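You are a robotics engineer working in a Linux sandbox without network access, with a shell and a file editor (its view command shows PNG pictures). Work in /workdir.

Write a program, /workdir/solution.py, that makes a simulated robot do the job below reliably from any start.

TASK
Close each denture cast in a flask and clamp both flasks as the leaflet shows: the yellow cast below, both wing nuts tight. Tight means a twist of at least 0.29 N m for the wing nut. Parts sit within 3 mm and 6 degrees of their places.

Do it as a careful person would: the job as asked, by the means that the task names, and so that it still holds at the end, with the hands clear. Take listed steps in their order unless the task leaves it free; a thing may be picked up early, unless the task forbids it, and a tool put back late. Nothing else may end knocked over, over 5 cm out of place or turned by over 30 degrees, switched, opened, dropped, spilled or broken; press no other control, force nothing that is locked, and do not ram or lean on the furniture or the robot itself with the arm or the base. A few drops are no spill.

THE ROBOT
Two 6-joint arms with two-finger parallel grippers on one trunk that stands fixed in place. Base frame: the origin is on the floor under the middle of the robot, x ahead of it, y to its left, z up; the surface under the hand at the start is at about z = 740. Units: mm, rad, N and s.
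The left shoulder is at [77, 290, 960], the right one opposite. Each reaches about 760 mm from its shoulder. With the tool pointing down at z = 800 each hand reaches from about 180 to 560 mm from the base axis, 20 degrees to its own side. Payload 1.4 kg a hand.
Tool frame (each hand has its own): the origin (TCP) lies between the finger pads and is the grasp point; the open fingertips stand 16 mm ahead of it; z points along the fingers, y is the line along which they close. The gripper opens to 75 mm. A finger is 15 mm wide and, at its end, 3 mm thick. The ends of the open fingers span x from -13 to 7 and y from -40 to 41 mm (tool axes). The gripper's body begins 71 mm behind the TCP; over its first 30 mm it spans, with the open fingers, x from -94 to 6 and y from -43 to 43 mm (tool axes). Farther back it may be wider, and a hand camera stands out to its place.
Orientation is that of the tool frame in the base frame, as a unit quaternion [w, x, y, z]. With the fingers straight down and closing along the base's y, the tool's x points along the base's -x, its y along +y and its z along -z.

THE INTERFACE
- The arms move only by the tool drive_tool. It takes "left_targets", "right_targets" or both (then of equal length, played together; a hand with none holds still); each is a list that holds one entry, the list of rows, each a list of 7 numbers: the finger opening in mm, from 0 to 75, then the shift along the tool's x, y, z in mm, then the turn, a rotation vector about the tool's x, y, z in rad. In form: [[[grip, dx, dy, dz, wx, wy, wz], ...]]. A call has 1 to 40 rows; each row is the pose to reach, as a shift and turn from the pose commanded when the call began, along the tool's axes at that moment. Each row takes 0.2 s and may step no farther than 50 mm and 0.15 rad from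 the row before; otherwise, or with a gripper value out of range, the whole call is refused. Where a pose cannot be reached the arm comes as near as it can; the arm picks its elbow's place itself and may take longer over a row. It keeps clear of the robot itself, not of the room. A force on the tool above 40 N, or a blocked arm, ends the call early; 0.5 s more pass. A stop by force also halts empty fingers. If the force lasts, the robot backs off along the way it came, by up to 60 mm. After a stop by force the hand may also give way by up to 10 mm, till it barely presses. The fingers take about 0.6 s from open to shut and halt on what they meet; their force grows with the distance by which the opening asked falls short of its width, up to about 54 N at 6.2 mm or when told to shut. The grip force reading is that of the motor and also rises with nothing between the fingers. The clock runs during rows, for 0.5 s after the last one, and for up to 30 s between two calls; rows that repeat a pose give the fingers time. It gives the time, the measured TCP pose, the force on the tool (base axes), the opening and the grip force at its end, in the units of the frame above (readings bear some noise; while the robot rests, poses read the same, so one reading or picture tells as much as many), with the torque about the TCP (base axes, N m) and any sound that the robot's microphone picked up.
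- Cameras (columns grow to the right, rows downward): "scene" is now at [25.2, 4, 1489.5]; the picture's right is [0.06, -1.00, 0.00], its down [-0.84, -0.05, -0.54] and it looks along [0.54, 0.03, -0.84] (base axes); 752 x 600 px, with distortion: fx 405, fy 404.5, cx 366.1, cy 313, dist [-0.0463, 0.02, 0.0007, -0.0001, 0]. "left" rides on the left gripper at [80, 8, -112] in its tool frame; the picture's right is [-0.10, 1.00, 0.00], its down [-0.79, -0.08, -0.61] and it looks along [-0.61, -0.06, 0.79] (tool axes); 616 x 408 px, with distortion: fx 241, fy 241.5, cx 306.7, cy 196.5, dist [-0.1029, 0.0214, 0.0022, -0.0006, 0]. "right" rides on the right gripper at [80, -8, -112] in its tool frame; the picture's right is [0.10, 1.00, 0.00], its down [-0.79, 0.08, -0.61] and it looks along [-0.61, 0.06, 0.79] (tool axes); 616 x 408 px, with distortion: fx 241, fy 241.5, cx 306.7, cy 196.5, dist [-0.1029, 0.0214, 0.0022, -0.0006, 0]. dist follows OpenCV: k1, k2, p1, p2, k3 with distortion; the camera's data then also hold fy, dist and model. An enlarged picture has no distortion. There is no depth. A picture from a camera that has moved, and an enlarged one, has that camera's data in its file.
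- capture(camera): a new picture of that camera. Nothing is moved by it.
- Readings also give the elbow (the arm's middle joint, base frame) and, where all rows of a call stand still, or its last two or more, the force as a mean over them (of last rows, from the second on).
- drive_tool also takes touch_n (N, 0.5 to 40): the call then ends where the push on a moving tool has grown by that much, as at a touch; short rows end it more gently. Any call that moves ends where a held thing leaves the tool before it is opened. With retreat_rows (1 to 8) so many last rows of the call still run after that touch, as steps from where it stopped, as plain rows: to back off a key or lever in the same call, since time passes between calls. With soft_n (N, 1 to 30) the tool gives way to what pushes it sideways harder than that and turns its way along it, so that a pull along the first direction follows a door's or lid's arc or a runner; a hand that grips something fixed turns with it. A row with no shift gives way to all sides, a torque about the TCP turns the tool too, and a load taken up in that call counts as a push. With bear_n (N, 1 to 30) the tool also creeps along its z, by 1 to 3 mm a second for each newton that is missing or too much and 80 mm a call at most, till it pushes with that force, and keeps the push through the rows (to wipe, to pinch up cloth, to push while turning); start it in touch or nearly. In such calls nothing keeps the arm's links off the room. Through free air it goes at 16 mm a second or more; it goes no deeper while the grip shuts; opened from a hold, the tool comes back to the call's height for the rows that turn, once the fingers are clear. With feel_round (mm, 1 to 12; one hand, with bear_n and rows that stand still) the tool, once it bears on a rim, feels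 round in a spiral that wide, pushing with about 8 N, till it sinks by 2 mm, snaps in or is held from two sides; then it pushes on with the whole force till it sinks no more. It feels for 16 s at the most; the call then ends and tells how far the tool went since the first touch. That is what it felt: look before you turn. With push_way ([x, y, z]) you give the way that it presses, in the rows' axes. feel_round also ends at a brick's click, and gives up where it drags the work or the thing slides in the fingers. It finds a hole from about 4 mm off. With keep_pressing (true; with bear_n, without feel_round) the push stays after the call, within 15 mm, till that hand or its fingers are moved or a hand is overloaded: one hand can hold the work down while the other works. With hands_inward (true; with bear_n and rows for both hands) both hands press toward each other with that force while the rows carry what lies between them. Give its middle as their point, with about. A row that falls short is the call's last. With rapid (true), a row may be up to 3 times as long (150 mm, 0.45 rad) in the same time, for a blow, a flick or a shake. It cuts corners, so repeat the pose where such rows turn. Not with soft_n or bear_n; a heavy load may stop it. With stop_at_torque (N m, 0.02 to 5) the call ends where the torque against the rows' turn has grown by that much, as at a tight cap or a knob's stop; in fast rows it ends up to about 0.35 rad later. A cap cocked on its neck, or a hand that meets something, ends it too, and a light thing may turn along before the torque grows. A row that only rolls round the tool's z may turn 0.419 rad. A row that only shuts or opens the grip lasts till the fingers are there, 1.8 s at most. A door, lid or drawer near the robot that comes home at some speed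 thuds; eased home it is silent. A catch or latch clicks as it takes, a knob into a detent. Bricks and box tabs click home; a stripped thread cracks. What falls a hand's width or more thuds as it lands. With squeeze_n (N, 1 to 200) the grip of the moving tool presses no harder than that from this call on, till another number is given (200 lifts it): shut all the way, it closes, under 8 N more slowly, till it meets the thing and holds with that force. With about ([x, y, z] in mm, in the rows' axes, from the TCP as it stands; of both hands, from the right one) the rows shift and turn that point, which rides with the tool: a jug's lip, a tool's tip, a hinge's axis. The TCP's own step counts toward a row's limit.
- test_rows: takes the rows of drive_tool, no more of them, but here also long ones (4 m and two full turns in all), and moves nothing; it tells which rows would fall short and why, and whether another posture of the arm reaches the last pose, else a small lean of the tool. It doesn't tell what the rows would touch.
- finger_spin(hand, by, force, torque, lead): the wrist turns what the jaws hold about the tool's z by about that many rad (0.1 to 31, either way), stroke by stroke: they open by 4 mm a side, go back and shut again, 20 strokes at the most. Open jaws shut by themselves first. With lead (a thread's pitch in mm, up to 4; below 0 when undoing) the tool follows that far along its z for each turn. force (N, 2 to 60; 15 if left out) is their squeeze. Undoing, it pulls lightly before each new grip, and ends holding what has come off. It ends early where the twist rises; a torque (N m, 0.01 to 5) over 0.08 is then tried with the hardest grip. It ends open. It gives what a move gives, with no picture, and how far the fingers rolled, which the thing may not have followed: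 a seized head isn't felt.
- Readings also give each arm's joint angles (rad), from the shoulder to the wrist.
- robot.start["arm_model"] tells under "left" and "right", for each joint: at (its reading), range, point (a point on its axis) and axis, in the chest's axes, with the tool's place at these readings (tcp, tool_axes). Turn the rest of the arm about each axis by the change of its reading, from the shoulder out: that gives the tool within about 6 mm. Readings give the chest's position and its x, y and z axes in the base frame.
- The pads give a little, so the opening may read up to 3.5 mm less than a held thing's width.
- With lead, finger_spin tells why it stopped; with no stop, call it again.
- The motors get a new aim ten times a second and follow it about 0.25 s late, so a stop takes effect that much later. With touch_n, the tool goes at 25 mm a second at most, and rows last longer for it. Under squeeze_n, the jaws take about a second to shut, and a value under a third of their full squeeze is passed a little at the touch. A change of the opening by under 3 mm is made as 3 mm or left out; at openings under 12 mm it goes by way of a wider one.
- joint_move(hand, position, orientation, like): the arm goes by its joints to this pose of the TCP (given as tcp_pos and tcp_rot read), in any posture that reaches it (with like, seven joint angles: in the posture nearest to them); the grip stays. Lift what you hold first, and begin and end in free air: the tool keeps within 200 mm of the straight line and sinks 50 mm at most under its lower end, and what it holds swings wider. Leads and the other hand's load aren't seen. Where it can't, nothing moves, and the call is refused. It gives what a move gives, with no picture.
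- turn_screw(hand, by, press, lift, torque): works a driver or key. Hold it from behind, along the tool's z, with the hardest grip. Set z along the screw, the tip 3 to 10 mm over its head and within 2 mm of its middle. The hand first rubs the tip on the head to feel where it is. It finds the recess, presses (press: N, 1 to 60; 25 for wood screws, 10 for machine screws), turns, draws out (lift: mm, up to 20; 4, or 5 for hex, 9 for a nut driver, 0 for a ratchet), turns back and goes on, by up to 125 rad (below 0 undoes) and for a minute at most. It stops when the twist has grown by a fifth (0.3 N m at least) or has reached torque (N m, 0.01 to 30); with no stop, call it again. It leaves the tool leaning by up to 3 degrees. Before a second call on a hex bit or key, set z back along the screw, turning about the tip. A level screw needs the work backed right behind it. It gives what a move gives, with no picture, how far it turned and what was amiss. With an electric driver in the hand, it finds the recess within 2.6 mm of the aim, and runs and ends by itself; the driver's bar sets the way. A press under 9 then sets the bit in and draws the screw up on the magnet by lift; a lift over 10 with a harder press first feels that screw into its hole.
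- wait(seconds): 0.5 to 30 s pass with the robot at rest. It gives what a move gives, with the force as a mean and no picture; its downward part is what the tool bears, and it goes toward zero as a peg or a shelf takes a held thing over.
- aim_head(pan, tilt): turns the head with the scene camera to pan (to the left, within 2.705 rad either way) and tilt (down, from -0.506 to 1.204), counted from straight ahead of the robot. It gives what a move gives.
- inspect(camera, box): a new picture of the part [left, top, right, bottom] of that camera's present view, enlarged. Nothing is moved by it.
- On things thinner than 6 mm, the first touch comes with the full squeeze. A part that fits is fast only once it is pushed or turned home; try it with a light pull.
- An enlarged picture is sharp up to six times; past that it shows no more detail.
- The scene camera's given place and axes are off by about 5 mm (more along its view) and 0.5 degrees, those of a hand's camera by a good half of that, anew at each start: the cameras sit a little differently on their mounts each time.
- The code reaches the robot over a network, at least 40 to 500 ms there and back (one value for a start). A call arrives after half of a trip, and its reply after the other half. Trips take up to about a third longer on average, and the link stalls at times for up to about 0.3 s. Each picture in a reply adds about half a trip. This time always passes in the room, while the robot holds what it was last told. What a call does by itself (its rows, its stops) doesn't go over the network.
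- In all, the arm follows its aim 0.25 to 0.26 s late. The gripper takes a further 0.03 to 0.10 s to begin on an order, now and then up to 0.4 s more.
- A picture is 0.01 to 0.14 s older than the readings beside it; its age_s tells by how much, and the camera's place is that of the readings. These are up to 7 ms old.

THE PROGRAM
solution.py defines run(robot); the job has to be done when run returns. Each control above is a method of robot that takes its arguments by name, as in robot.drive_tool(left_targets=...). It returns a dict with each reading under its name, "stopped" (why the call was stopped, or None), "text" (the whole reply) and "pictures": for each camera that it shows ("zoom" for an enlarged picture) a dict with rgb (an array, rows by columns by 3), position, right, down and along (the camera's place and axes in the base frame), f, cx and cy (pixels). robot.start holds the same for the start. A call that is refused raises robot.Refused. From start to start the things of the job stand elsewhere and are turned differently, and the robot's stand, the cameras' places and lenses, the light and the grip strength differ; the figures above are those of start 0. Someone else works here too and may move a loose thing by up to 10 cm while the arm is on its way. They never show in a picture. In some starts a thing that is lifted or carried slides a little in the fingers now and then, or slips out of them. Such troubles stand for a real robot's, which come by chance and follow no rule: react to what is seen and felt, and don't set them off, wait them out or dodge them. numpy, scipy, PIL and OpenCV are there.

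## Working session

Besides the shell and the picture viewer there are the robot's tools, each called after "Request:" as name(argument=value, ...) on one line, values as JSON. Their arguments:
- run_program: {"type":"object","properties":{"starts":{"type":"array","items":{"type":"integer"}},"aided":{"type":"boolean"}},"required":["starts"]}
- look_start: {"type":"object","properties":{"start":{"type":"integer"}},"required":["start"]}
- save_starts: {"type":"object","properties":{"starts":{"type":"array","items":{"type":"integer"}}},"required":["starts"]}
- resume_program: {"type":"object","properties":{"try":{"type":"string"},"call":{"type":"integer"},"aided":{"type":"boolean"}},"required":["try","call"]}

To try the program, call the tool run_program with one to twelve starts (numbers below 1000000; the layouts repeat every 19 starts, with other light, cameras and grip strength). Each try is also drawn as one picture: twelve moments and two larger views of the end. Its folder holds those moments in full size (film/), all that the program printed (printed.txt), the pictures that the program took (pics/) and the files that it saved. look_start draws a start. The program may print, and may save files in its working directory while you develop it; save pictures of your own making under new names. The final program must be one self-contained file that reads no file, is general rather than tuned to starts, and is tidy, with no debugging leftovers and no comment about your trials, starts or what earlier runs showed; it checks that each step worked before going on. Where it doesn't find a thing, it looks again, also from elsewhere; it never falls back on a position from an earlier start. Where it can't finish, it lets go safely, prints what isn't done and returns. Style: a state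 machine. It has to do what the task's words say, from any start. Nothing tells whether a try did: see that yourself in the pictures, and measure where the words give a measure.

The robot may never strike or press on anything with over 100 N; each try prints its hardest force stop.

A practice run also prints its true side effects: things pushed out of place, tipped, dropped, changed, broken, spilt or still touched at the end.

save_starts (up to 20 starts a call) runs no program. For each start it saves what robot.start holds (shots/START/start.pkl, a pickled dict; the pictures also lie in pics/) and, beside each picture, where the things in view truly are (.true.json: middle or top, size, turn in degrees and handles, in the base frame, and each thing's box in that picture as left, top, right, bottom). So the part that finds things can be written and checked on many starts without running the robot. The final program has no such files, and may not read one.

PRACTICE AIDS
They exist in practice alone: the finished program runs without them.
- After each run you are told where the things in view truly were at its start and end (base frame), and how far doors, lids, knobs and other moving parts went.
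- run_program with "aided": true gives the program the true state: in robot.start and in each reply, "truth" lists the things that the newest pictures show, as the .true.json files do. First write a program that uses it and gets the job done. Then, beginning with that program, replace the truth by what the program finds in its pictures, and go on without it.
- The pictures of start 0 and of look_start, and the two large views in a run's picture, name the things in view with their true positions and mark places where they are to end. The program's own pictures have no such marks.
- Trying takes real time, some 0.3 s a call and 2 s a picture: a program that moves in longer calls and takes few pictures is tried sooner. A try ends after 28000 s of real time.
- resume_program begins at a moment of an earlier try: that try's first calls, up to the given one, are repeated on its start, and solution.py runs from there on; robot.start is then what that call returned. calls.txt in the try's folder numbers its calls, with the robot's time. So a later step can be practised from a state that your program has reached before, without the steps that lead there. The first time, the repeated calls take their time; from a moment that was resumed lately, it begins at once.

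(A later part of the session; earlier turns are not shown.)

```bash
cd /workdir/dev; cat act.py
```

```text
from plan import *
# ---------------------------------------------------------------- what the hands do

SQUEEZE = {'yellow cast': 25, 'blue cast': 25, 'spring': 25}
# Twists beyond the wrist's friction, N m; the job asks for 0.29.
SNUG, NEARLY_TIGHT, TIGHT = 0.12, 0.42, 0.5
NUT_OPENING, NUT_GRIP_HEIGHT, THREAD_PITCH, YOKE_TOP = 62.0, 21.0, 1.5, 183.3


def weighing(*spread):
    return np.sqrt(information(spread))


class Screw:
    """A nut on its post, the arm that turns it, and the twist that it last resisted with."""

    def __init__(self, arm, nut):
        self.arm, self.nut = arm, nut
        self.heading, self.twist, self.idle = heading_from(arm, arm.tool()), 0.0, []

    def grip(self, heading):
        """The tool's pose on the nut at a heading."""
        if self.arm.held:
            return self.nut.T @ pose(rot_z(heading - self.heading)) @ inv(self.arm.hold)
        return self.nut.T @ pose(rot_z(heading - self.wings()) @ DOWN, NUT_GRIP_HEIGHT * UP)

    def wings(self):
        out = self.arm.outward(self.nut.T[:3, 3])
        return yaw_of(self.nut.T) - math.atan2(out[1], out[0])

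    def start_over(self):
        """Sets the heading to the earliest one of a stroke that is in line with the wings."""
        self.heading = HALF_STROKE - (HALF_STROKE - self.wings()) % math.pi

    def advance(self, heading):
        angle = heading - self.heading
        self.nut.move(self.nut.T @ pose(rot_z(angle), (0, 0, THREAD_PITCH * angle / (2 * math.pi))))
        self.heading = heading

    def height(self):
        return self.nut.T[2, 3] - TABLE - YOKE_TOP

    def step(self, twist):
        """How far to turn before feeling the twist again."""
        if self.twist > 0.08:
            return rad(np.clip(80 * (twist - self.twist), 6, 30))
        return rad(100 if self.height() > 1.5 else 50)


class Hands:
    """The arms' skills.  Each raises Trouble if its check fails."""

    def __init__(self, robot):
        self.bench, self.drive = Bench(), Drive(robot)
        self.eyes, self.arms = Eyes(robot, self.bench), self.drive.arms

    def other(self, arm):
        return self.arms[arm is self.arms[0]]

    def travel(self, arm, goal, short=0.0):
        """Goes round what is in the way to a posture or tool pose, or stops that far short of it."""
        goal = arm.nearest(goal) if goal.ndim == 2 else goal
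        if leeway(goal) < -0.03:
            raise Trouble('a pose is out of reach')
        other = self.other(arm)
        cloud = np.vstack([self.bench.cloud(), hand_points(other, other.tool(), other.opening)])
        doubt = math.sqrt(np.trace(arm.camera(goal)[1][:3, :3]))
        stops = [arm.q, *way_to(arm, goal, cloud, 15 + doubt)]
        end = arm.tool(goal)[:3, 3]
        while short and len(stops) > 1 and norm(arm.tool(stops[-1])[:3, 3] - end) < short:
            step = stops[-2] - stops[-1]
            stops[-1:] = [stops[-1] + 0.03 * unit(step)] if norm(step) > 0.03 else []
        legs = [swing(arm, a, b) for a, b in zip(stops, stops[1:])]
        if legs:
            self.drive.follow({arm: np.vstack([np.vstack([leg, leg[-1]]) for leg in legs])[:-1]})

    def park(self, *arms):
        for arm in arms:
            if norm(arm.q - PARKED[arm.side]) > 0.2:
                self.travel(arm, PARKED[arm.side])

    def slide(self, arm, T, stride=12.0, free=True):
        self.drive.follow({arm: straight(arm, T, stride)}, free)

    def rise(self, arm, height):
        self.slide(arm, shift(z=height) @ arm.tool(), free=False)

    def settle(self, arm, T, weights, tries=3):
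        for _ in range(tries):
            tool = arm.tool()
            step = correction(arm.motion(tool[:3, 3]), gap(T, tool), weights)
            if not step.any():
                break
            self.drive.follow({arm: (arm.q + step)[None]})

    def let_go(self, arm, opening):
        """Opens the hand without strain in the arm; returns what it held."""
        part, arm.held, arm.load_sag = arm.held, None, np.zeros(6)
        part.move(arm.tool() @ arm.hold)
        self.drive.relax([arm])
        self.drive.grip([arm], min(opening, 75.0))
        return part

    def approach(self, arm, part, grasp):
        """Brings the open fingers round a part."""
        eyes = self.eyes
        clearance = part.cloud[:, 2].max() + 9 - apply(part.T @ grasp.T, (0, 0, 16))[2]
        self.slide(arm, shift(z=clearance) @ part.T @ grasp.T)
        if not eyes.look_at(arm, [part], around_hand(arm, part)):
            eyes.look_around(arm, part)
            raise Trouble(f'the {part.kind} is not where it was')
        self.settle(arm, shift(z=clearance) @ part.T @ grasp.T, weighing(1.5, 1.5, 5, 3, 3, 2))
        self.slide(arm, part.T @ grasp.T, 8)
        self.settle(arm, part.T @ grasp.T, weighing(1.2, 1.2, 1.2, 3, 3, 2), 3)
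        miss = gap(inv(part.T @ grasp.T) @ arm.tool(), np.eye(4))
        log('at grasp', deg(miss))  #DBG
        if norm(miss[:3]) > 6:
            self.rise(arm, 45)
            raise Trouble(f'the fingers did not get round the {part.kind}')
        return miss

    def take(self, move):
        arm, part, grasp = move.arm, move.part, move.grasp
        self.park(self.other(arm))
        arm.grip, planned = grasp.opening, part.T
        cloud = self.bench.cloud()
        above = [arm.joints(shift(z=z) @ part.T @ grasp.T) for z in (75, 60, 45)]
        self.travel(arm, next((q for q in above if leeway(q) > 0.02 and travel_room(arm, q, cloud) > 12),
                              shift(z=45) @ part.T @ grasp.T))
        self.eyes.look_around(arm, part)
        if part not in self.bench.loose or norm(gap(part.T, planned) * (1, 1, 1, 60, 60, 60)) > 12:
            raise Trouble(f'the {part.kind} has been moved')
        miss = self.approach(arm, part, grasp)
        self.drive.grip([arm], 0.0, SQUEEZE.get(part.kind, 200))
        log('gripped', part.kind, arm.opening, 'of', grasp.width, 'force', DBG['reply'][arm.name + '_finger_force'])  #DBG
        self.bench.loose.remove(part)
        arm.held, arm.hold = part, inv(grasp.closed @ nudged(np.eye(4), miss * (1, 0, 1, 0, 1, 0)))
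        low = arm.tool()
        if -5 < arm.opening - grasp.width < 4:
            self.rise(arm, 28)
            if self.eyes.feel_out(arm, self.eyes.enlarged(arm.name, self.eyes.hand(arm), around_hand(arm, part))):
                return
            self.slide(arm, low, free=False)
        self.put_back(arm, grasp.opening)
        raise Trouble(f'the {part.kind} is not well in the hand')

    def put_back(self, arm, opening):
        """Lets go of a part that stands on something, and looks where it is."""
        part = self.let_go(arm, opening)
        if part.T[2, 3] < TABLE + 10:
            part.move(levelled(part.T))
        self.bench.loose.append(part)
        self.rise(arm, 45)
        self.eyes.look_around(arm, part)

    def set_down(self, move):
        arm = move.arm
        self.travel(arm, shift(z=28) @ move.goal @ inv(arm.hold))
        self.eyes.look_around(arm)
        self.settle(arm, shift(z=28) @ move.goal @ inv(arm.hold), weighing(3, 3, 8, 2, 2, 4), 2)
        self.slide(arm, shift(z=-4) @ move.goal @ inv(arm.hold), 8, free=False)
        self.put_back(arm, move.grasp.opening)

    def sight(self, arm, target):
        """Finds the held part's pose against the clamp and what is on it."""
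        part, eyes = arm.held, self.eyes
        corners = part.shape.hull.corners
        points = np.vstack([apply(arm.tool() @ arm.hold, corners), apply(target, block(-35, 35, -35, 35, -25, 0)),
                            apply(shift(z=-20) @ target, corners)])
        view = eyes.look_at(arm, self.bench.stack, points)
        if not view or not eyes.feel_out(arm, view):
            raise Trouble(f'the {part.kind} or its seat does not show')
        return arm.tool() @ arm.hold

    def miss_of(self, part, T, target):
        """The step from a part's pose to the nearest pose that is as good as the target."""
        miss = gap(target, T)
        if part.kind in ('spring', 'nut'):
            miss = gap(target @ pose(rot_z(yaw_of(T) - yaw_of(target))), T)
        return miss

    def line_up(self, arm, entry, hover):
        """Steers the held part to where lowering the upper arm alone takes it to the entry."""
        part = arm.held
        tolerance = 0.8 if part.kind in ('bottom', 'yellow cast', 'blue cast') else 0.5
        weights = weighing(tolerance, tolerance, 2.5, *[2.5 if part.kind == 'spring' else 1.3] * 2,
                           60 * tolerance / part.shape.radius)
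        for _ in range(8):
            T = self.sight(arm, entry)
            J = arm.motion(T[:3, 3])
            arc = J[:, 1] / J[2, 1]
            along_arc = np.eye(6) - np.outer(arc * (1, 1, 0, 1, 1, 1), np.eye(6)[2])
            miss = self.miss_of(part, T, entry) + hover * arc
            step = correction(J, miss, weights @ along_arc)
            log('line up', deg(along_arc @ miss), 'step', step * 1000)  #DBG
            if not step.any():
                break
            self.drive.follow({arm: (arm.q + step)[None]})

    def lower(self, arm, entry, seat, push):
        """Lowers the held part through its entry to its seat, and leans on it."""
        T = arm.tool() @ arm.hold
        arc = np.eye(6)[1] * (entry[2, 3] - 1.5 - T[2, 3]) / arm.motion(T[:3, 3])[2, 1]
        path = [arm.q + arc / 2, arm.q + arc, arm.q + arc]
        inside, depth = arm.tool(path[-1]), entry[2, 3] - seat[2, 3]
        if depth > 8:
            path += list(reached(arm, [shift(z=-depth * share) @ inside for share in eased(depth, 7)], path[-1]))
        else:
            path += [arm.q + arc * (1 + depth / (T[2, 3] - entry[2, 3] + 1.5))]
        aims = arm.aims(np.array(path))
        aims[2] = aims[1]
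        aims = np.where(abs(np.array(path) - arm.q) < 1e-5, arm.aim, aims)
        pressed = aims[-1] + arm.strain(-push * UP, seat[:3, 3])
        self.drive.send({arm: [*aims, pressed, pressed]})

    def put_on(self, move):
        """Seats the held part on the clamp."""
        arm, part, seat = move.arm, move.part, move.goal
        entry = shift(z=STEPS[len(self.bench.clamp.riders)][2]) @ seat
        self.travel(arm, shift(z=13) @ entry @ inv(arm.hold), 90)
        self.eyes.look_around(arm)
        self.travel(arm, shift(z=13) @ entry @ inv(arm.hold))
        for _ in range(4):
            self.line_up(arm, entry, 6)
            self.lower(arm, entry, seat, 2)
            log('lowered', deg(self.miss_of(part, arm.tool() @ arm.hold, seat)), arm.force)  #DBG
            miss = self.miss_of(part, self.sight(arm, seat), seat)
            log('seen   ', deg(miss), truth_near(part.middle))  #DBG
            if near_seat(part, miss * (1, 1, 1, 0.7, 0.7, 1)):
                return
            self.lift_off(move)
        raise Trouble(f'the {part.kind} does not go on')

    def leave(self, move):
        """Lets go of the part on the clamp."""
        self.bench.loose.append(self.let_go(move.arm, move.grasp.width + RELEASE + 2))
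        self.rise(move.arm, max(25, STEPS[len(self.bench.clamp.riders)][2] - 15))

    def check(self, move):
        """Looks whether a part that was let go over the clamp sits as it should; if not, it stays loose."""
        arm, part, seat, bench = move.arm, move.part, move.goal, self.bench
        for guess in (part.T, seat, part.T):
            part.move(guess)
            points = np.vstack([part.cloud, part.cloud - 25 * UP, part.T[:3, 3] + block(-40, 40, -40, 40, 0, 0)])
            view = self.eyes.look_at(arm, bench.stack, points)
            if view and self.eyes.judge(view, part):
                break
            self.rise(arm, 12)
        else:
            bench.loose.remove(part)
            raise Trouble(f'the {part.kind} does not show on the clamp')
        miss = self.miss_of(part, part.T, seat)
        log('SITS', part.kind, deg(miss), part.T[:3, 3], truth_near(part.middle))  #DBG
        if not near_seat(part, miss) or part.kind == 'nut':
            raise Trouble(f'the {part.kind} sits badly')
        part.move(levelled(part.T, seat[2, 3]))
        bench.loose.remove(part)
        bench.clamp.riders.append(part)

    def lift_off(self, move):
        """Raises the held part over what guides it, if it is on the clamp."""
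        arm = move.arm
        offset = (arm.tool() @ arm.hold)[:3, 3] - move.goal[:3, 3]
        height = STEPS[len(self.bench.clamp.riders)][2] + 9 - offset[2]
        if norm(offset[:2]) < 30 and height > 0:
            self.rise(arm, height)

    def lower_away(self, arm):
        """Lowers what a hand still holds till it stands on something, and lets go."""
        path = straight(arm, shift(z=TABLE - 3 - (arm.tool() @ arm.hold)[2, 3]) @ arm.tool())
        try:
            self.drive.follow({arm: path}, False, touch_n=10)
        except Stopped:
            pass
        self.let_go(arm, arm.opening + 16)

    def free(self, arm):
        """Opens a hand that carries nothing, and raises it if it is at work."""
        if arm.opening > arm.grip + 2 or arm.grip == 0:
            self.drive.relax([arm])
            self.drive.grip([arm], min(arm.opening + 16, 75.0))
        if travel_room(arm, arm.q, self.bench.cloud()) < 12:
            self.rise(arm, 30)

    def roll(self, screw, start, end, stride):
        """The path on which the hand turns about a nut."""
        return reached(screw.arm, [screw.grip(start + share * (end - start)) for share in eased(abs(end - start), stride)])

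    def turn(self, screw, end, push=0.0):
        """Turns the gripped nut on to a heading; returns the twist that is read there."""
        arm, nut = screw.arm, screw.nut
        rapid = not push and screw.heading - end > rad(60)
        path = self.roll(screw, screw.heading, end, 0.3 if rapid else 0.11)
        aims = arm.aims(path) + [arm.strain(-push * UP, nut.T[:3, 3], q) for q in path]
        try:
            self.drive.send({arm: [*aims, aims[-1], aims[-1]]}, rapid=rapid, stop_at_torque=0.9)
        except Stopped:
            end, screw.twist = heading_from(arm, arm.tool()), NEARLY_TIGHT
            raise
        finally:
            screw.advance(end)
        log('turn', round(math.degrees(end)), (arm.q - path[-1]) * 1000, arm.force, arm.torque * 100, arm.opening)  #DBG
        return arm.torque[2]

    def start_thread(self, move):
        """Gives the nut on the post's tip its first half turn, and tries it with a light pull."""
        arm, nut = move.arm, move.part
        nut.move(flat(*move.goal[:2, 3], yaw_of(nut.T), nut.T[2, 3]))
        screw = Screw(arm, nut)
        first = screw.heading
        for end in np.linspace(first, -HALF_STROKE, 4)[1:]:
            screw.idle.append(self.turn(screw, end, 5))
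            if screw.idle[-1] > 0.4:
                self.turn(screw, first + 0.1)
                raise Trouble('the nut is cocked on its post')
        self.drive.relax([arm])
        low = arm.tool()[2, 3]
        self.rise(arm, 8)
        log('pull', arm.tool()[2, 3] - low, arm.force)  #DBG
        if arm.tool()[2, 3] > low + 2.5:
            raise Trouble('the thread has not taken')
        threaded = nut.T
        self.let_go(arm, NUT_OPENING).move(threaded)
        self.bench.clamp.riders.append(nut)
        return screw

    def see_nut(self, screw):
        """Finds how a nut on its post stands and how far it has come down."""
        arm, nut = screw.arm, screw.nut
        points = np.vstack([around_hand(arm, nut), apply(nut.T, block(-35, 35, -35, 35, -25, 0))])
        view = self.eyes.look_at(arm, [body for body in self.bench.stack if body is not nut], points)
        if not view or not self.eyes.judge(view, nut, (1, 2, 5), np.array([0.8, 0.8, 0.8, 0.5, 0.5, 7])):
            raise Trouble('the nut does not show on its post')
        nut.move(levelled(nut.T, nut.T[2, 3]))
        log('nut', nut.T[:3, 3], math.degrees(yaw_of(nut.T)), truth_near(nut.middle))  #DBG

    def regrip(self, screw):
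        """Takes a nut on its post between the wings, as early in the stroke as they allow."""
        arm = screw.arm
        arm.grip = NUT_OPENING
        if norm(arm.tool()[:3, 3] - screw.grip(0)[:3, 3]) > 10:
            self.park(self.other(arm))
            screw.start_over()
            self.travel(arm, shift(z=32) @ screw.grip(screw.heading))
            self.eyes.look_around(arm)
            self.see_nut(screw)
            screw.start_over()
            self.settle(arm, shift(z=32) @ screw.grip(screw.heading), weighing(2, 2, 8, 4, 4, 6), 2)
            self.slide(arm, screw.grip(screw.heading), 8)
        for _ in range(4):
            screw.start_over()
            heading = heading_from(arm, arm.tool())
            if abs(heading - screw.heading) > rad(6):
                self.drive.follow({arm: self.roll(screw, heading, screw.heading, 0.3)}, False, rapid=True)
            self.see_nut(screw)
            if abs(wrap(screw.wings() - heading_from(arm, arm.tool()), math.pi)) < rad(9):
                break
        screw.heading = heading_from(arm, arm.tool())
        self.settle(arm, screw.grip(screw.heading), weighing(1.8, 1.8, 1.5, 3, 3, 5), 5)
        self.drive.grip([arm], 0.0)
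        log('regrip', arm.opening, deg(gap(arm.tool(), screw.grip(screw.heading))))  #DBG
        if not 15 < arm.opening < 23:
            raise Trouble('the fingers did not close on the nut')

    def wind(self, screw, twist):
        """Turns a nut on its post for one stroke, or till it resists with this twist; returns the angle."""
        self.regrip(screw)
        first = screw.heading
        while screw.heading > -HALF_STROKE and screw.twist < twist:
            reading = self.turn(screw, max(screw.heading - screw.step(twist), -HALF_STROKE))
            screw.twist = reading - np.median(screw.idle)
            if screw.height() > 3:
                screw.idle.append(reading)
        self.drive.relax([screw.arm])
        self.drive.grip([screw.arm], NUT_OPENING)
        log('wound', round(math.degrees(first - screw.heading)), 'twist', float(screw.twist), 'height', float(screw.height()))  #DBG
        return first - screw.heading

    def rake(self, rake):
        """Draws a part nearer."""
        arm, part = rake.arm, rake.part
        self.park(self.other(arm))
        arm.grip, planned = rake.opening, part.T
        self.travel(arm, shift(z=45) @ rake.start())
        self.eyes.look_around(arm, part)
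        if part not in self.bench.loose or norm(gap(part.T, planned) * (1, 1, 1, 60, 60, 60)) > 20:
            raise Trouble(f'the {part.kind} has been moved')
        self.slide(arm, shift(z=20) @ rake.start())
        self.settle(arm, shift(z=20) @ rake.start(), weighing(3, 3, 5, 4, 4, 4))
        self.slide(arm, rake.start(), 8)
        self.settle(arm, rake.start(), weighing(3, 3, 1.5, 4, 4, 4))
        self.slide(arm, shift(*-(rake.length + 8) * rake.way) @ rake.start(), free=False)
        self.slide(arm, shift(*10 * rake.way + 45 * UP) @ arm.tool(), free=False)
        part.move(shift(*-rake.length * rake.way) @ part.T)

    def pull(self, drag):
        """Pulls the clamp to where the hands reach its top."""
        bench, drive = self.bench, self.drive
        for arm in self.arms:
            arm.grip = 50.0
            self.travel(arm, drag.grips(bench.clamp.T)[arm] @ shift(z=-55))
            if not self.eyes.look_around(arm, None):
                raise Trouble('the clamp does not show')
        grips = drag.grips(bench.clamp.T)
        drive.follow({arm: straight(arm, grips[arm]) for arm in self.arms})
        for arm in self.arms:
            self.settle(arm, grips[arm], weighing(3, 3, 4, 4, 4, 4))
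        drive.grip(self.arms, 0.0, 20)
        log('posts', [arm.opening for arm in self.arms])  #DBG
        held = all(5 < arm.opening < 13 for arm in self.arms)
        if held:
            start, aim = bench.clamp.T, drag.goal
            for _ in range(3):
                step = gap(aim, start)
                poses = [nudged(start, share * step) for share in eased(norm(step[:3]) + 70 * abs(step[5]), 10)]
                drive.follow({arm: reached(arm, [drag.grips(T)[arm] for T in poses]) for arm in self.arms}, False)
                low, high = (arm.tool()[:3, 3] for arm in sorted(self.arms, key=drag.posts.get))
                bench.clamp.move(flat(*(low + high)[:2] / 2, math.atan2(*(high - low)[1::-1])))
                miss = gap(drag.goal, bench.clamp.T)
                log('dragged', deg(miss), [arm.force for arm in self.arms])  #DBG
                if norm(miss[:2]) < 6 and abs(miss[5]) < rad(5):
                    break
                start, aim = aim, nudged(aim, miss)
            drive.relax(self.arms)
        drive.grip(self.arms, 50.0)
        drive.follow({arm: straight(arm, arm.tool() @ shift(z=-50) , 20) for arm in self.arms}, False)
        if not held:
            raise Trouble('the hands did not get hold of the posts')


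def near_seat(part, miss):
    if part.kind == 'spring':
        return norm(miss[:2]) < 5 and abs(miss[2]) < 7
    return norm(miss[:2]) < 2.6 and abs(miss[2]) < 2.6 and norm(miss[3:]) < rad(4)


def around_hand(arm, part):
    """Points that frame a part and the fingertips."""
    return np.vstack([part.cloud[::5], apply(arm.tool(), block(-22, 22, -25, 25, 5, 25))])
```

```bash
cd /workdir/dev; cat plan.py room.py
```

```text
from eyes import *
# ---------------------------------------------------------------- planning

PARKED = {side: np.array([1.15 * side, -0.1, 1.75, 1.2, 0.0, 0.0]) for side in (1, -1)}
RELEASE = 6.0
HALF_STROKE = rad(100)


class Trouble(Exception):
    """A step did not work out."""


def stepping_stones(arm, q):
    """Postures above and behind a posture."""
    T = arm.tool(q)
    out = arm.outward(T[:3, 3])
    for (back, up), way in itertools.product(((0, 35), (0, 80), (60, 25), (120, 25), (90, 90), (0, 150), (60, 220)),
                                             (out, np.array([1.0, 0, 0]))):
        tipped = (nudged(T, np.r_[up * UP - back * way, pitch * np.cross(out, UP)]) for pitch in (0, 0.2, 0.45, 0.8))
        stone = next((stone for stone in map(arm.joints, tipped) if leeway(stone) > 0.02), None)
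        if stone is not None and (back or way is out):
            yield stone


def way_to(arm, goal, cloud, margin=18.0):
    """Postures to go through to a goal, clear of the cloud; what is carried stays low."""
    chance = np.random.default_rng(0)
    between = arm.q + chance.uniform(0, 1, (80, 1)) * (goal - arm.q)
    between += chance.normal((0, -0.25, 0, 0.2, 0, 0), (0.25, 0.25, 0.3, 0.25, 0.1, 0.4), (80, 6))
    nodes = np.array([arm.q, goal, *stepping_stones(arm, arm.q), *stepping_stones(arm, goal),
                      *[q for q in between if leeway(q) > 0.02]])
    ends = [(arm.tool(q)[:3, 3], travel_room(arm, q, cloud)) for q in nodes[:2]]

    def clear(q):
        place = arm.tool(q)[:3, 3]
        needs = [min(room - 2.5 + 0.12 * norm(place - end), max(room - 3, 9) + 0.2 * max(norm(place - end) - 80, 0))
                 for end, room in ends]
        return travel_room(arm, q, cloud) > min(margin, *needs)

    nodes = nodes[[k < 2 or clear(q) for k, q in enumerate(nodes)]]
    places = np.array([arm.tool(q)[:3, 3] for q in nodes])
    lengths = norm(places[:, None] - places, axis=2) + 120 * norm(nodes[:, None] - nodes, axis=2)
    heights = np.maximum(places[:, 2] - TABLE, 0) / 200 * bool(arm.held)
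    costs, checked = 150 + lengths * (1 + heights + heights[:, None]), set()
    for _ in range(400):
        route, before = [1], dijkstra(costs, indices=0, return_predecessors=True)[1]
        if before[1] < 0:
            break
        while route[0]:
            route.insert(0, before[route[0]])
        for a, b in zip(route, route[1:]):
            samples = chance.permutation(np.linspace(nodes[a], nodes[b], 3 + int(lengths[a, b] / 14))[1:-1])
            if (a, b) not in checked and not all(map(clear, samples)):
                costs[a, b] = costs[b, a] = np.inf
                break
            checked.add((a, b))
        else:
            return nodes[route[1:]]
    if margin > 5:
        return way_to(arm, goal, cloud, margin / 2)
    raise Trouble('no clear way for the arm')


def awkwardness(arm, T, opening, cloud, rise=45.0):
    """How badly a tool pose suits an arm that comes from above; infinite if not at all."""
    poses, postures = [T, shift(z=rise) @ T], []
    for T in poses:
        postures.append(arm.joints(T))
        if leeway(postures[-1]) < 0.02:
            return np.inf
    near, room = cloud[abs(cloud - T[:3, 3]).max(1) < 330], 99.0
    for T, q in zip(poses, postures):
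        room = min(room, finger_room(T, opening, near) + 5, hand_room(arm.side, T, opening, near), link_room(arm.side, q, near))
        if room < 6:
            return np.inf
    roll, lean = abs(postures[0][5]), abs(postures[0][4])
    return 0.15 * roll + 0.5 * lean + max(16 - room, 0) / 5 + 8 * max(0.12 - min(map(leeway, postures)), 0)


def heading_from(arm, T):
    """How far a downward tool is turned from pointing its camera at the shoulder."""
    out = arm.outward(T[:3, 3])
    return wrap(yaw_of(T @ pose(DOWN)) - math.atan2(out[1], out[0]))


class Move:
    """A part, the arm and grasp to take it with, and where it goes: to its seat, or elsewhere on the table."""

    def __init__(self, cost, part, arm, grasp, goal=None, to_seat=False):
        self.cost, self.part, self.arm, self.grasp, self.goal, self.to_seat = cost, part, arm, grasp, goal, to_seat


def by_cost(moves):
    return sorted((move for move in moves if move.cost < np.inf), key=lambda move: move.cost)


def pickups(arms, part, cloud):
    return by_cost(Move(grasp.cost + awkwardness(arm, part.T @ grasp.T, grasp.opening, cloud), part, arm, grasp)
                   for arm in arms for grasp in GRASPS[part.kind])


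def seats(bench):
    """The poses at which the next part may go on."""
    placed = bench.clamp.riders
    kind, height, _ = STEPS[len(placed)]
    if kind in ('spring', 'nut'):
        posts = [bench.clamp.T @ shift(x, 0, height) for x in POSTS]
        return [post @ pose(rot_z(yaw)) for post in posts for yaw in np.arange(0, 2 * math.pi, rad(15 if kind == 'nut' else 45))
                if not any(other.kind == kind and norm(other.T[:2, 3] - post[:2, 3]) < 30 for other in placed)]
    below = bench.clamp if kind in ('bottom', 'plate', 'yoke') else [part for part in placed if part.kind != kind
                                                                     and not part.kind.endswith('cast')][-1]
    return [levelled(below.T, TABLE + height) @ pose(rot_z(yaw)) for yaw in np.arange(0, 6, PERIOD.get(kind, 7))]


def seating(bench, move, cloud):
    """The move carried on to the best of the seats."""
    kind, _, entry = STEPS[len(bench.clamp.riders)]
    arm, grasp = move.arm, move.grasp
    goals = [goal for goal in seats(bench) if kind != 'nut' or rad(70) < heading_from(arm, goal @ grasp.T) < HALF_STROKE]
    costs = [(awkwardness(arm, goal @ grasp.T, grasp.width + RELEASE, cloud, entry + 15), goal) for goal in goals]
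    cost, goal = min(costs, key=lambda item: item[0], default=(np.inf, None))
    return Move(move.cost + 1.5 * cost, move.part, arm, grasp, goal, True)


def resting_places(bench, part, cloud, keep_clear, liking):
    """Free poses on the table, in the order of their spots' liking."""
    shape = part.shape
    spots = GRID[::12, ::12][bench.free[::12, ::12] > 35]
    taken = cKDTree(np.vstack([cloud[cloud[:, 2] < TABLE + 100], keep_clear])[:, :2])
    spots = spots[taken.query(spots)[0] > shape.high[1] + 22]
    rim = thinned(shape.cloud * (1, 1, 0), 8)
    for spot in spots[np.argsort(liking(spots))][:90]:
        poses = [flat(*spot, yaw_of(part.T) + turn) for turn in np.arange(0, 2 * math.pi, rad(30))]
        yield [T for T in poses if taken.query(apply(T, rim)[:, :2])[0].min() > 22
               and bench.free[cell_of(apply(T, rim))].min() > 12]


def relay(bench, part, starts, ends, cloud, keep_clear):
    """A move to a place on the table from which one of the ends, if any are given, can take the part on."""
    def liking(spots):
        handy = np.min([abs(norm(spots - (60, 300 * move.arm.side), axis=1) - 380) for move in ends or starts], 0)
        return norm(spots - part.T[:2, 3], axis=1) + 3 * np.maximum(handy - 60, 0)

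    def cost_at(T, moves):
        within_reach = (move for move in moves if leeway(move.arm.joints(T @ move.grasp.closed)) > 0.05)
        return next(((move.cost + cost, move) for move in itertools.islice(within_reach, 5)
                     for cost in [awkwardness(move.arm, T @ move.grasp.closed, move.grasp.opening, cloud)] if cost < 2),
                    (np.inf, None))

    found = []
    for rank, poses in enumerate(resting_places(bench, part, cloud, keep_clear, liking)):
        for T in poses:
            onward = cost_at(T, ends)[0] if ends else 0
            cost, start = cost_at(T, starts) if onward < np.inf else (np.inf, None)
            if start:
                found.append(Move(2 + cost + onward + 0.03 * rank, part, start.arm, start.grasp, T))
        if len(found) > 12:
            break
    return by_cost(found)[:1]


def around(body, margin):
    """Points that keep other parts at a distance from a body."""
    a = np.linspace(0, 2 * math.pi, 8, endpoint=False)
    return thinned((thinned(body.cloud * (1, 1, 0), 12)[:, None] + margin * level(np.c_[np.cos(a), np.sin(a)], 0)).reshape(-1, 3), 8)


def next_move(bench, arms):
    """The best way to bring the leaflet's next part to its seat, or nearer to it."""
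    kind = STEPS[len(bench.clamp.riders)][0]
    parts = [part for part in bench.loose if part.kind == kind]
    starts = {part: pickups(arms, part, bench.cloud(part)) for part in parts}
    direct = []
    for part in parts:
        cloud = bench.cloud(part)
        for start in [start for start in starts[part] if start.grasp.fit_to_place][:40]:
            if start.cost < min([move.cost for move in direct], default=np.inf):
                direct.append(seating(bench, start, cloud))
    direct = by_cost(direct)[:1]
    if direct and direct[0].cost < 3.5:
        return direct[0]
    cloud, keep_clear = bench.cloud(*parts), around(bench.clamp, 45)
    grasps = [grasp for grasp in GRASPS[kind] if grasp.fit_to_place][:4 if kind == 'spring' else 80]
    ends = by_cost(seating(bench, Move(grasp.cost, None, arm, grasp), cloud) for arm in arms for grasp in grasps)
    ends = [end for end in ends if end.cost < ends[0].cost + 1.5]
    for onward in (ends, []):
        moves = by_cost(direct + [move for part in parts if starts[part]
                                  for move in relay(bench, part, starts[part], onward, bench.cloud(part), keep_clear)])
        if moves:
            return moves[0]
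    return None


# ---------------------------------------------------------------- bringing the clamp within reach

POST_GRIP_HEIGHT, POST_GRIP_PITCH = 100.0, rad(68)


def post_reach(T):
    """How far the farther of a clamp's posts is from the shoulder on its side."""
    posts = sorted(apply(T, [(x, 0, 0) for x in POSTS])[:, :2], key=lambda post: -post[1])
    return max(norm(post - (60, 300 * side)) for post, side in zip(posts, (1, -1)))


def post_grip(arm, post):
    out = arm.outward(post)
    return pose(rot_z(math.atan2(out[1], out[0])) @ rot_y(-POST_GRIP_PITCH) @ DOWN, post)


class Drag:
    """Both hands pull the clamp by its posts to a goal."""

    def __init__(self, bench, arms, goal):
        self.arms, self.goal, start = arms, goal, bench.clamp.T
        self.posts = dict(zip(arms, sorted(POSTS, key=lambda x: -apply(goal, (x, 0, 0))[1])))
        step = gap(goal, start)
        self.poses = [nudged(start, share * step) for share in np.linspace(0, 1, 3 + int(norm(step[:3]) / 25 + 4 * abs(step[5])))]
        self.lane = np.vstack([around(Body('clamp', T), 6) for T in self.poses])
        lane = cKDTree(self.lane[:, :2])
        self.blockers = [part for part in bench.loose
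                         if lane.query(part.cloud[:, :2])[0].min() < 14 or self.room(part.cloud) < 10]
        self.cost = len(self.blockers) + abs(step[5]) + norm(step[:3]) / 200 + max(post_reach(goal) - 375, 0) / 10

    def grips(self, T):
        return {arm: post_grip(arm, apply(T, (x, 0, POST_GRIP_HEIGHT))) for arm, x in self.posts.items()}

    def room(self, cloud):
        return min(hand_room(arm.side, grip @ shift(z=-back), 50, cloud) for T in self.poses[::2] + self.poses[-1:]
                   for arm, grip in self.grips(T).items() for back in (0, 30))

    def possible(self):
        """Whether the arms reach all the way, clear of each other and of the other's post."""
        for T in self.poses:
            grips = self.grips(T)
            for arm, other in (self.arms, self.arms[::-1]):
                post = apply(T, [(self.posts[other], 0, z) for z in range(0, 200, 5)])
                cloud = np.vstack([post, hand_points(other, grips[other], 50), SHOULDER_PLATE])
                if leeway(arm.joints(grips[arm])) < 0.02 or hand_room(arm.side, grips[arm], 50, cloud) < 12:
                    return False
        return True


def plan_drag(bench, arms):
    drags = []
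    for yaw, y in itertools.product((-math.pi / 2, math.pi / 2), (0, -20, 20)):
        goals = [flat(x, y, yaw) for x in range(345, 420, 5) if bench.free[cell_of((x, y))] > 50]
        if goals and abs(wrap(yaw - yaw_of(bench.clamp.T))) < rad(130):
            drags.append(Drag(bench, arms, goals[0]))
    return next((drag for drag in by_cost(drags) if drag.possible()), None)


def clearing_move(bench, arms, drag):
    """The best move that takes a part out of the clamp's lane."""
    keep_clear = np.vstack([drag.lane, around(Body('clamp', drag.goal), 45)]
                           + [hand_points(arm, grip, 50) for T in drag.poses for arm, grip in drag.grips(T).items()])
    keep_clear = keep_clear[keep_clear[:, 2] < TABLE + 55]
    for part in sorted(drag.blockers, key=lambda part: part.T[0, 3]):
        cloud = bench.cloud(part)
        starts = pickups(arms, part, cloud)
        for move in relay(bench, part, starts, [], cloud, keep_clear) if starts else []:
            return move
    return None


class Rake:
    """Fingertips set down behind a part that lies too far to be taken draw it nearer."""

    def __init__(self, arm, part, way, pitch, length):
        self.arm, self.part, self.way, self.pitch, self.length = arm, part, way, pitch, length
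        self.opening = 60.0 if part.shape.radius > 70 else 25.0

    def start(self):
        """The tool's pose behind the part."""
        middle = self.part.middle
        beyond = ((self.part.cloud - middle) @ self.way).max() + 8 + 9 * math.tan(self.pitch)
        spot = (middle + beyond * self.way) * (1, 1, 0) + (TABLE + 3) * UP
        return Grasp(spot, math.atan2(self.way[1], self.way[0]), self.pitch, 0, 0).T

    def cost(self, cloud):
        lane = np.linspace(0, self.length + 20, 4)[:, None] * self.way
        swept = cKDTree(np.vstack([self.part.cloud[:, :2] - step[:2] for step in lane]))
        if swept.query(cloud[cloud[:, 2] < TABLE + 30, :2])[0].min(initial=99) < 15:
            return np.inf
        return self.length / 100 + self.pitch + max(awkwardness(self.arm, shift(*-step) @ self.start(), self.opening, cloud)
                                                    for step in lane)


def plan_rake(bench, arms, part):
    cloud, rakes = bench.cloud(part), []
    for arm in arms:
        out = arm.outward(part.middle)
        ways = [rot_z(turn) @ out for turn in (0, -0.35, 0.35)]
        if part.shape.radius > 70:
            ways.append(part.T[:3, 1] * np.sign(part.T[:3, 1] @ out))
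        for way in ways:
            surplus = norm(part.middle[:2] - (60, 300 * arm.side)) - 450
            for pitch, length in itertools.product(np.radians([30, 38, 45, 52]), (surplus, surplus / 2)):
                if way @ out > 0.7 and 20 < length < 300:
                    rake = Rake(arm, part, way, pitch, length)
                    askew = abs(way @ part.T[:3, 0]) * (part.shape.radius > 70)
                    rakes.append((rake.cost(cloud) + 3 * askew + 4 * (length < surplus), rake))
    cost, rake = min(rakes, key=lambda item: item[0], default=(np.inf, None))
    return rake if cost < np.inf else None
from arm import *
# ---------------------------------------------------------------- room to move


def block(x0, x1, y0, y1, z0, z1):
    return [(x, y, z) for x in (x0, x1) for y in (y0, y1) for z in (z0, z1)]


FINGER_CORNERS = FINGERS[1].faces.reshape(-1, 3)
FINGER_TIP = Hull(FINGER_CORNERS[FINGER_CORNERS[:, 2] > -15])
FINGER_ROOT = Hull(np.vstack([FINGER_CORNERS[FINGER_CORNERS[:, 2] < -14], block(-90, 6, 0, 24, -71, -62)]))
HOUSING = [Hull(block(-94, 6, -43, 43, -101, -64)),
           Hull(np.vstack([circle(32, z, -44, n=8) for z in (-100, -200)] + [block(-95, -73, -25, 25, -115, -100)]))]
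CAMERAS = {side: [Hull(apply(pose(rot_y(-0.66), (80, 8 * side, -112)), block(-14, 14, -14, 14, -20, 6))),
                  Hull(block(-20, -10, -6, 6, -132, -118) + block(75, 85, 8 * side - 6, 8 * side + 6, -132, -118))]
           for side in (1, -1)}
LINK_RADIUS = 48.0
PALM = solid(Shape(), [outline(rectangle(52, 48), z) - (44, 0, 0) for z in (-100, -55)], BLACK).finish()
SHOULDER_PLATE = np.mgrid[110:153:14, -415:416:10, 870:895:12].reshape(3, -1).T.astype(float)


def hand_points(arm, T, opening):
    """Corners of the hand, to stand for it as an obstacle."""
    finger = FINGERS[1].cloud[::3] + (0, opening / 2, 0)
    rest = [hull.corners for hull in HOUSING + CAMERAS[arm.side]]
    middles = [(corners[:, None] + corners).reshape(-1, 3) / 2 for corners in rest]
    return apply(T, np.vstack([finger, finger * (1, -1, 1)] + middles))


def finger_room(T, opening, cloud):
    """The distance from the fingertips to the nearest of the points."""
    local = apply(inv(T), cloud)
    local[:, 1] = abs(local[:, 1]) - opening / 2
    return FINGER_TIP.distance(local)


def hand_room(side, T, opening, cloud):
    """The distance from the hand above its fingertips to the points and to the table."""
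    local = apply(inv(T), cloud)
    local = local[norm(local - (-20, 0, -100), axis=1) < 190]
    hulls = HOUSING + CAMERAS[side]
    room = min(hull.distance(local) for hull in hulls)
    corners = np.vstack([hull.corners for hull in hulls] + [block(-90, 6, -opening / 2 - 24, opening / 2 + 24, -71, -62)])
    local[:, 1] = abs(local[:, 1]) - opening / 2
    return min(room, FINGER_ROOT.distance(local) + 3, apply(T, corners)[:, 2].min() - TABLE)


def link_room(side, q, cloud):
    """The distance from the forearm and the wrist to the points."""
    (_, elbow, forearm, wrist), _ = links(side, q)
    outward = rot_z(q[0]) @ rot_y(q[1] + q[2] + q[3] - math.pi)[:, 0]
    cloud = cloud[cloud[:, 2] > min(forearm[2], wrist[2], wrist[2] + 45 * outward[2]) - LINK_RADIUS - 40]
    room = 60.0
    for a, b in ((elbow, forearm), (forearm, wrist), (wrist, wrist + 45 * outward)):
        along = np.clip((cloud - a) @ (b - a) / ((b - a) @ (b - a)), 0, 1)
        room = min(room, norm(cloud - a - along[:, None] * (b - a), axis=1).min(initial=999) - LINK_RADIUS)
    return room


def travel_room(arm, q, cloud):
    """The distance from the arm, and from what it holds, to the points and to the table."""
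    T = arm.tool(q)
    cloud = cloud[(cloud[:, 2] > TABLE + 60) | (abs(cloud - T[:3, 3]).max(1) < (220 if T[2, 3] < TABLE + 170 else 0))]
    tips = apply(T, block(-6, 6, -arm.grip / 2 - 3, arm.grip / 2 + 3, 15, 16))
    opening = max(arm.grip, arm.opening)
    room = min(finger_room(T, opening, cloud), hand_room(arm.side, T, opening, cloud),
               link_room(arm.side, q, cloud), tips[:, 2].min() - TABLE)
    if arm.held:
        carried, hull = T @ arm.hold, arm.held.shape.hull
        room = min(room, hull.distance(apply(inv(carried), cloud)), apply(carried, hull.corners)[:, 2].min() - TABLE)
    return room


# ---------------------------------------------------------------- grasps


class Grasp:
    """A tool pose in a part's frame, with the part's width there and the opening to come and go with.

    The closing fingers may turn the part; closed is the tool's pose after that.
    """

    def __init__(self, spot, heading, pitch, width, play, cost=0.0, fit_to_place=True, turn=0.0):
        R = rot_z(heading) @ rot_y(-pitch) @ DOWN
        lowest = (FINGER_TIP.corners * (1, 0, 1) @ R[2]).min()
        self.T = pose(R, (*(spot[:2] - 10 * R[:2, 2]), spot[2] - lowest))
        self.closed, self.depth = pose(rot_z(-turn)) @ self.T, spot[2]
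        self.width, self.opening = width, min(width + 2 * play, 75.0)
        self.pitch, self.cost = pitch, cost + 2.5 * abs(pitch)
        self.fit_to_place = fit_to_place and abs(pitch) < rad(25)


def pinches(kind):
    """Where a part can be pinched: fingertip spot, closing direction, width, play, cost, fitness for placing."""
    across, along = math.pi / 2, 0.0
    if kind in ('ring', 'bottom'):
        wall, z = (3.9, 17.0) if kind == 'ring' else (7.1, 14.5)
        for a, b in zip(FLASK, np.roll(FLASK, -1, 0)):
            length, way = norm(b - a), unit(b - a)
            inward = np.array([-way[1], way[0]])
            for offset in [] if length < 20 else [0] if length < 60 else [0, -10, 10, -20, 20]:
                spot = (a + b) / 2 + offset * way + wall / 2 * inward
                yield (*spot, z), math.atan2(inward[1], inward[0]), wall, 8, 0.4 * (length < 30) + abs(offset) / 50, True
    elif kind == 'lid':
        yield (0, 0, 2), along, 14, 7.5, 0, True
        for sign in (1, -1):
            yield (38.4 * sign, 7, 2), along, 18.7, 8, 1, False
            yield (18 * sign, 28.4, 2), across, 24.8, 8, 1, False
    elif kind in ('plate', 'yoke'):
        for x in (0, -12, 12, -25, 25, -45, 45):
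            yield (x, 0, 1.5), across, 48 if kind == 'plate' else 26, 10, abs(x) / 25, abs(x) < 20
    elif kind.endswith('cast'):
        yield (0, 13, 14.5), along, 61, 7, 0, True
        yield (0, -6, 14), across, 44.5, 7, 0.8, True
    elif kind == 'spring':
        for heading in np.arange(12) * math.pi / 12:
            yield (0, 0, 11), heading, 20.6, 10, 0, True
            yield (0, 0, 18), heading, 20.6, 10, 0.5, False
    elif kind == 'nut':
        yield (0, 0, 3), across, 20, 10, 0, True
        yield (0, 0, 13), along, 47.4, 9, 1, False
        for sign in (1, -1):
            yield (17 * sign, 0, 11), across, 4, 10, 0.7, False


def all_grasps(kind):
    for spot, closing, width, play, cost, fit in pinches(kind):
        for heading in (closing - math.pi / 2, closing + math.pi / 2):
            for pitch in np.radians([0, -10, 10, -20, 20, -30, 30, -38, 38, 44, 50, 55, 58]):
                yield Grasp(np.array(spot, float), heading, pitch, width, play, cost, fit and (kind != 'nut' or not pitch))
    if kind == 'nut':
        for heading, askew, (pitch, z) in itertools.product((0, math.pi), np.radians([17, -17, 35, -35, 52, -52]),
                                                            ((rad(44), 3), (rad(50), 3), (rad(52), 5), (rad(54), 7.6))):
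            turn = askew - np.clip(askew, -rad(18), rad(18))
            yield Grasp(np.array([0.0, 0, z]), heading + askew, pitch, 20, 10 + 15 * abs(turn), 1.5 + 2 * abs(turn), False, turn)


def grasps_of(kind):
    cloud = SHAPES[kind].cloud
    fitting = [grasp for grasp in all_grasps(kind)
               if finger_room(grasp.T, grasp.opening, cloud[cloud[:, 2] > grasp.depth - 0.5]) > 1
               and hand_room(1, shift(z=TABLE) @ grasp.T, grasp.opening, cloud + TABLE * UP) > 3]
    return sorted(fitting, key=lambda grasp: grasp.cost)


GRASPS = {kind: grasps_of(kind) for kind in SHAPES if kind != 'clamp'}
```

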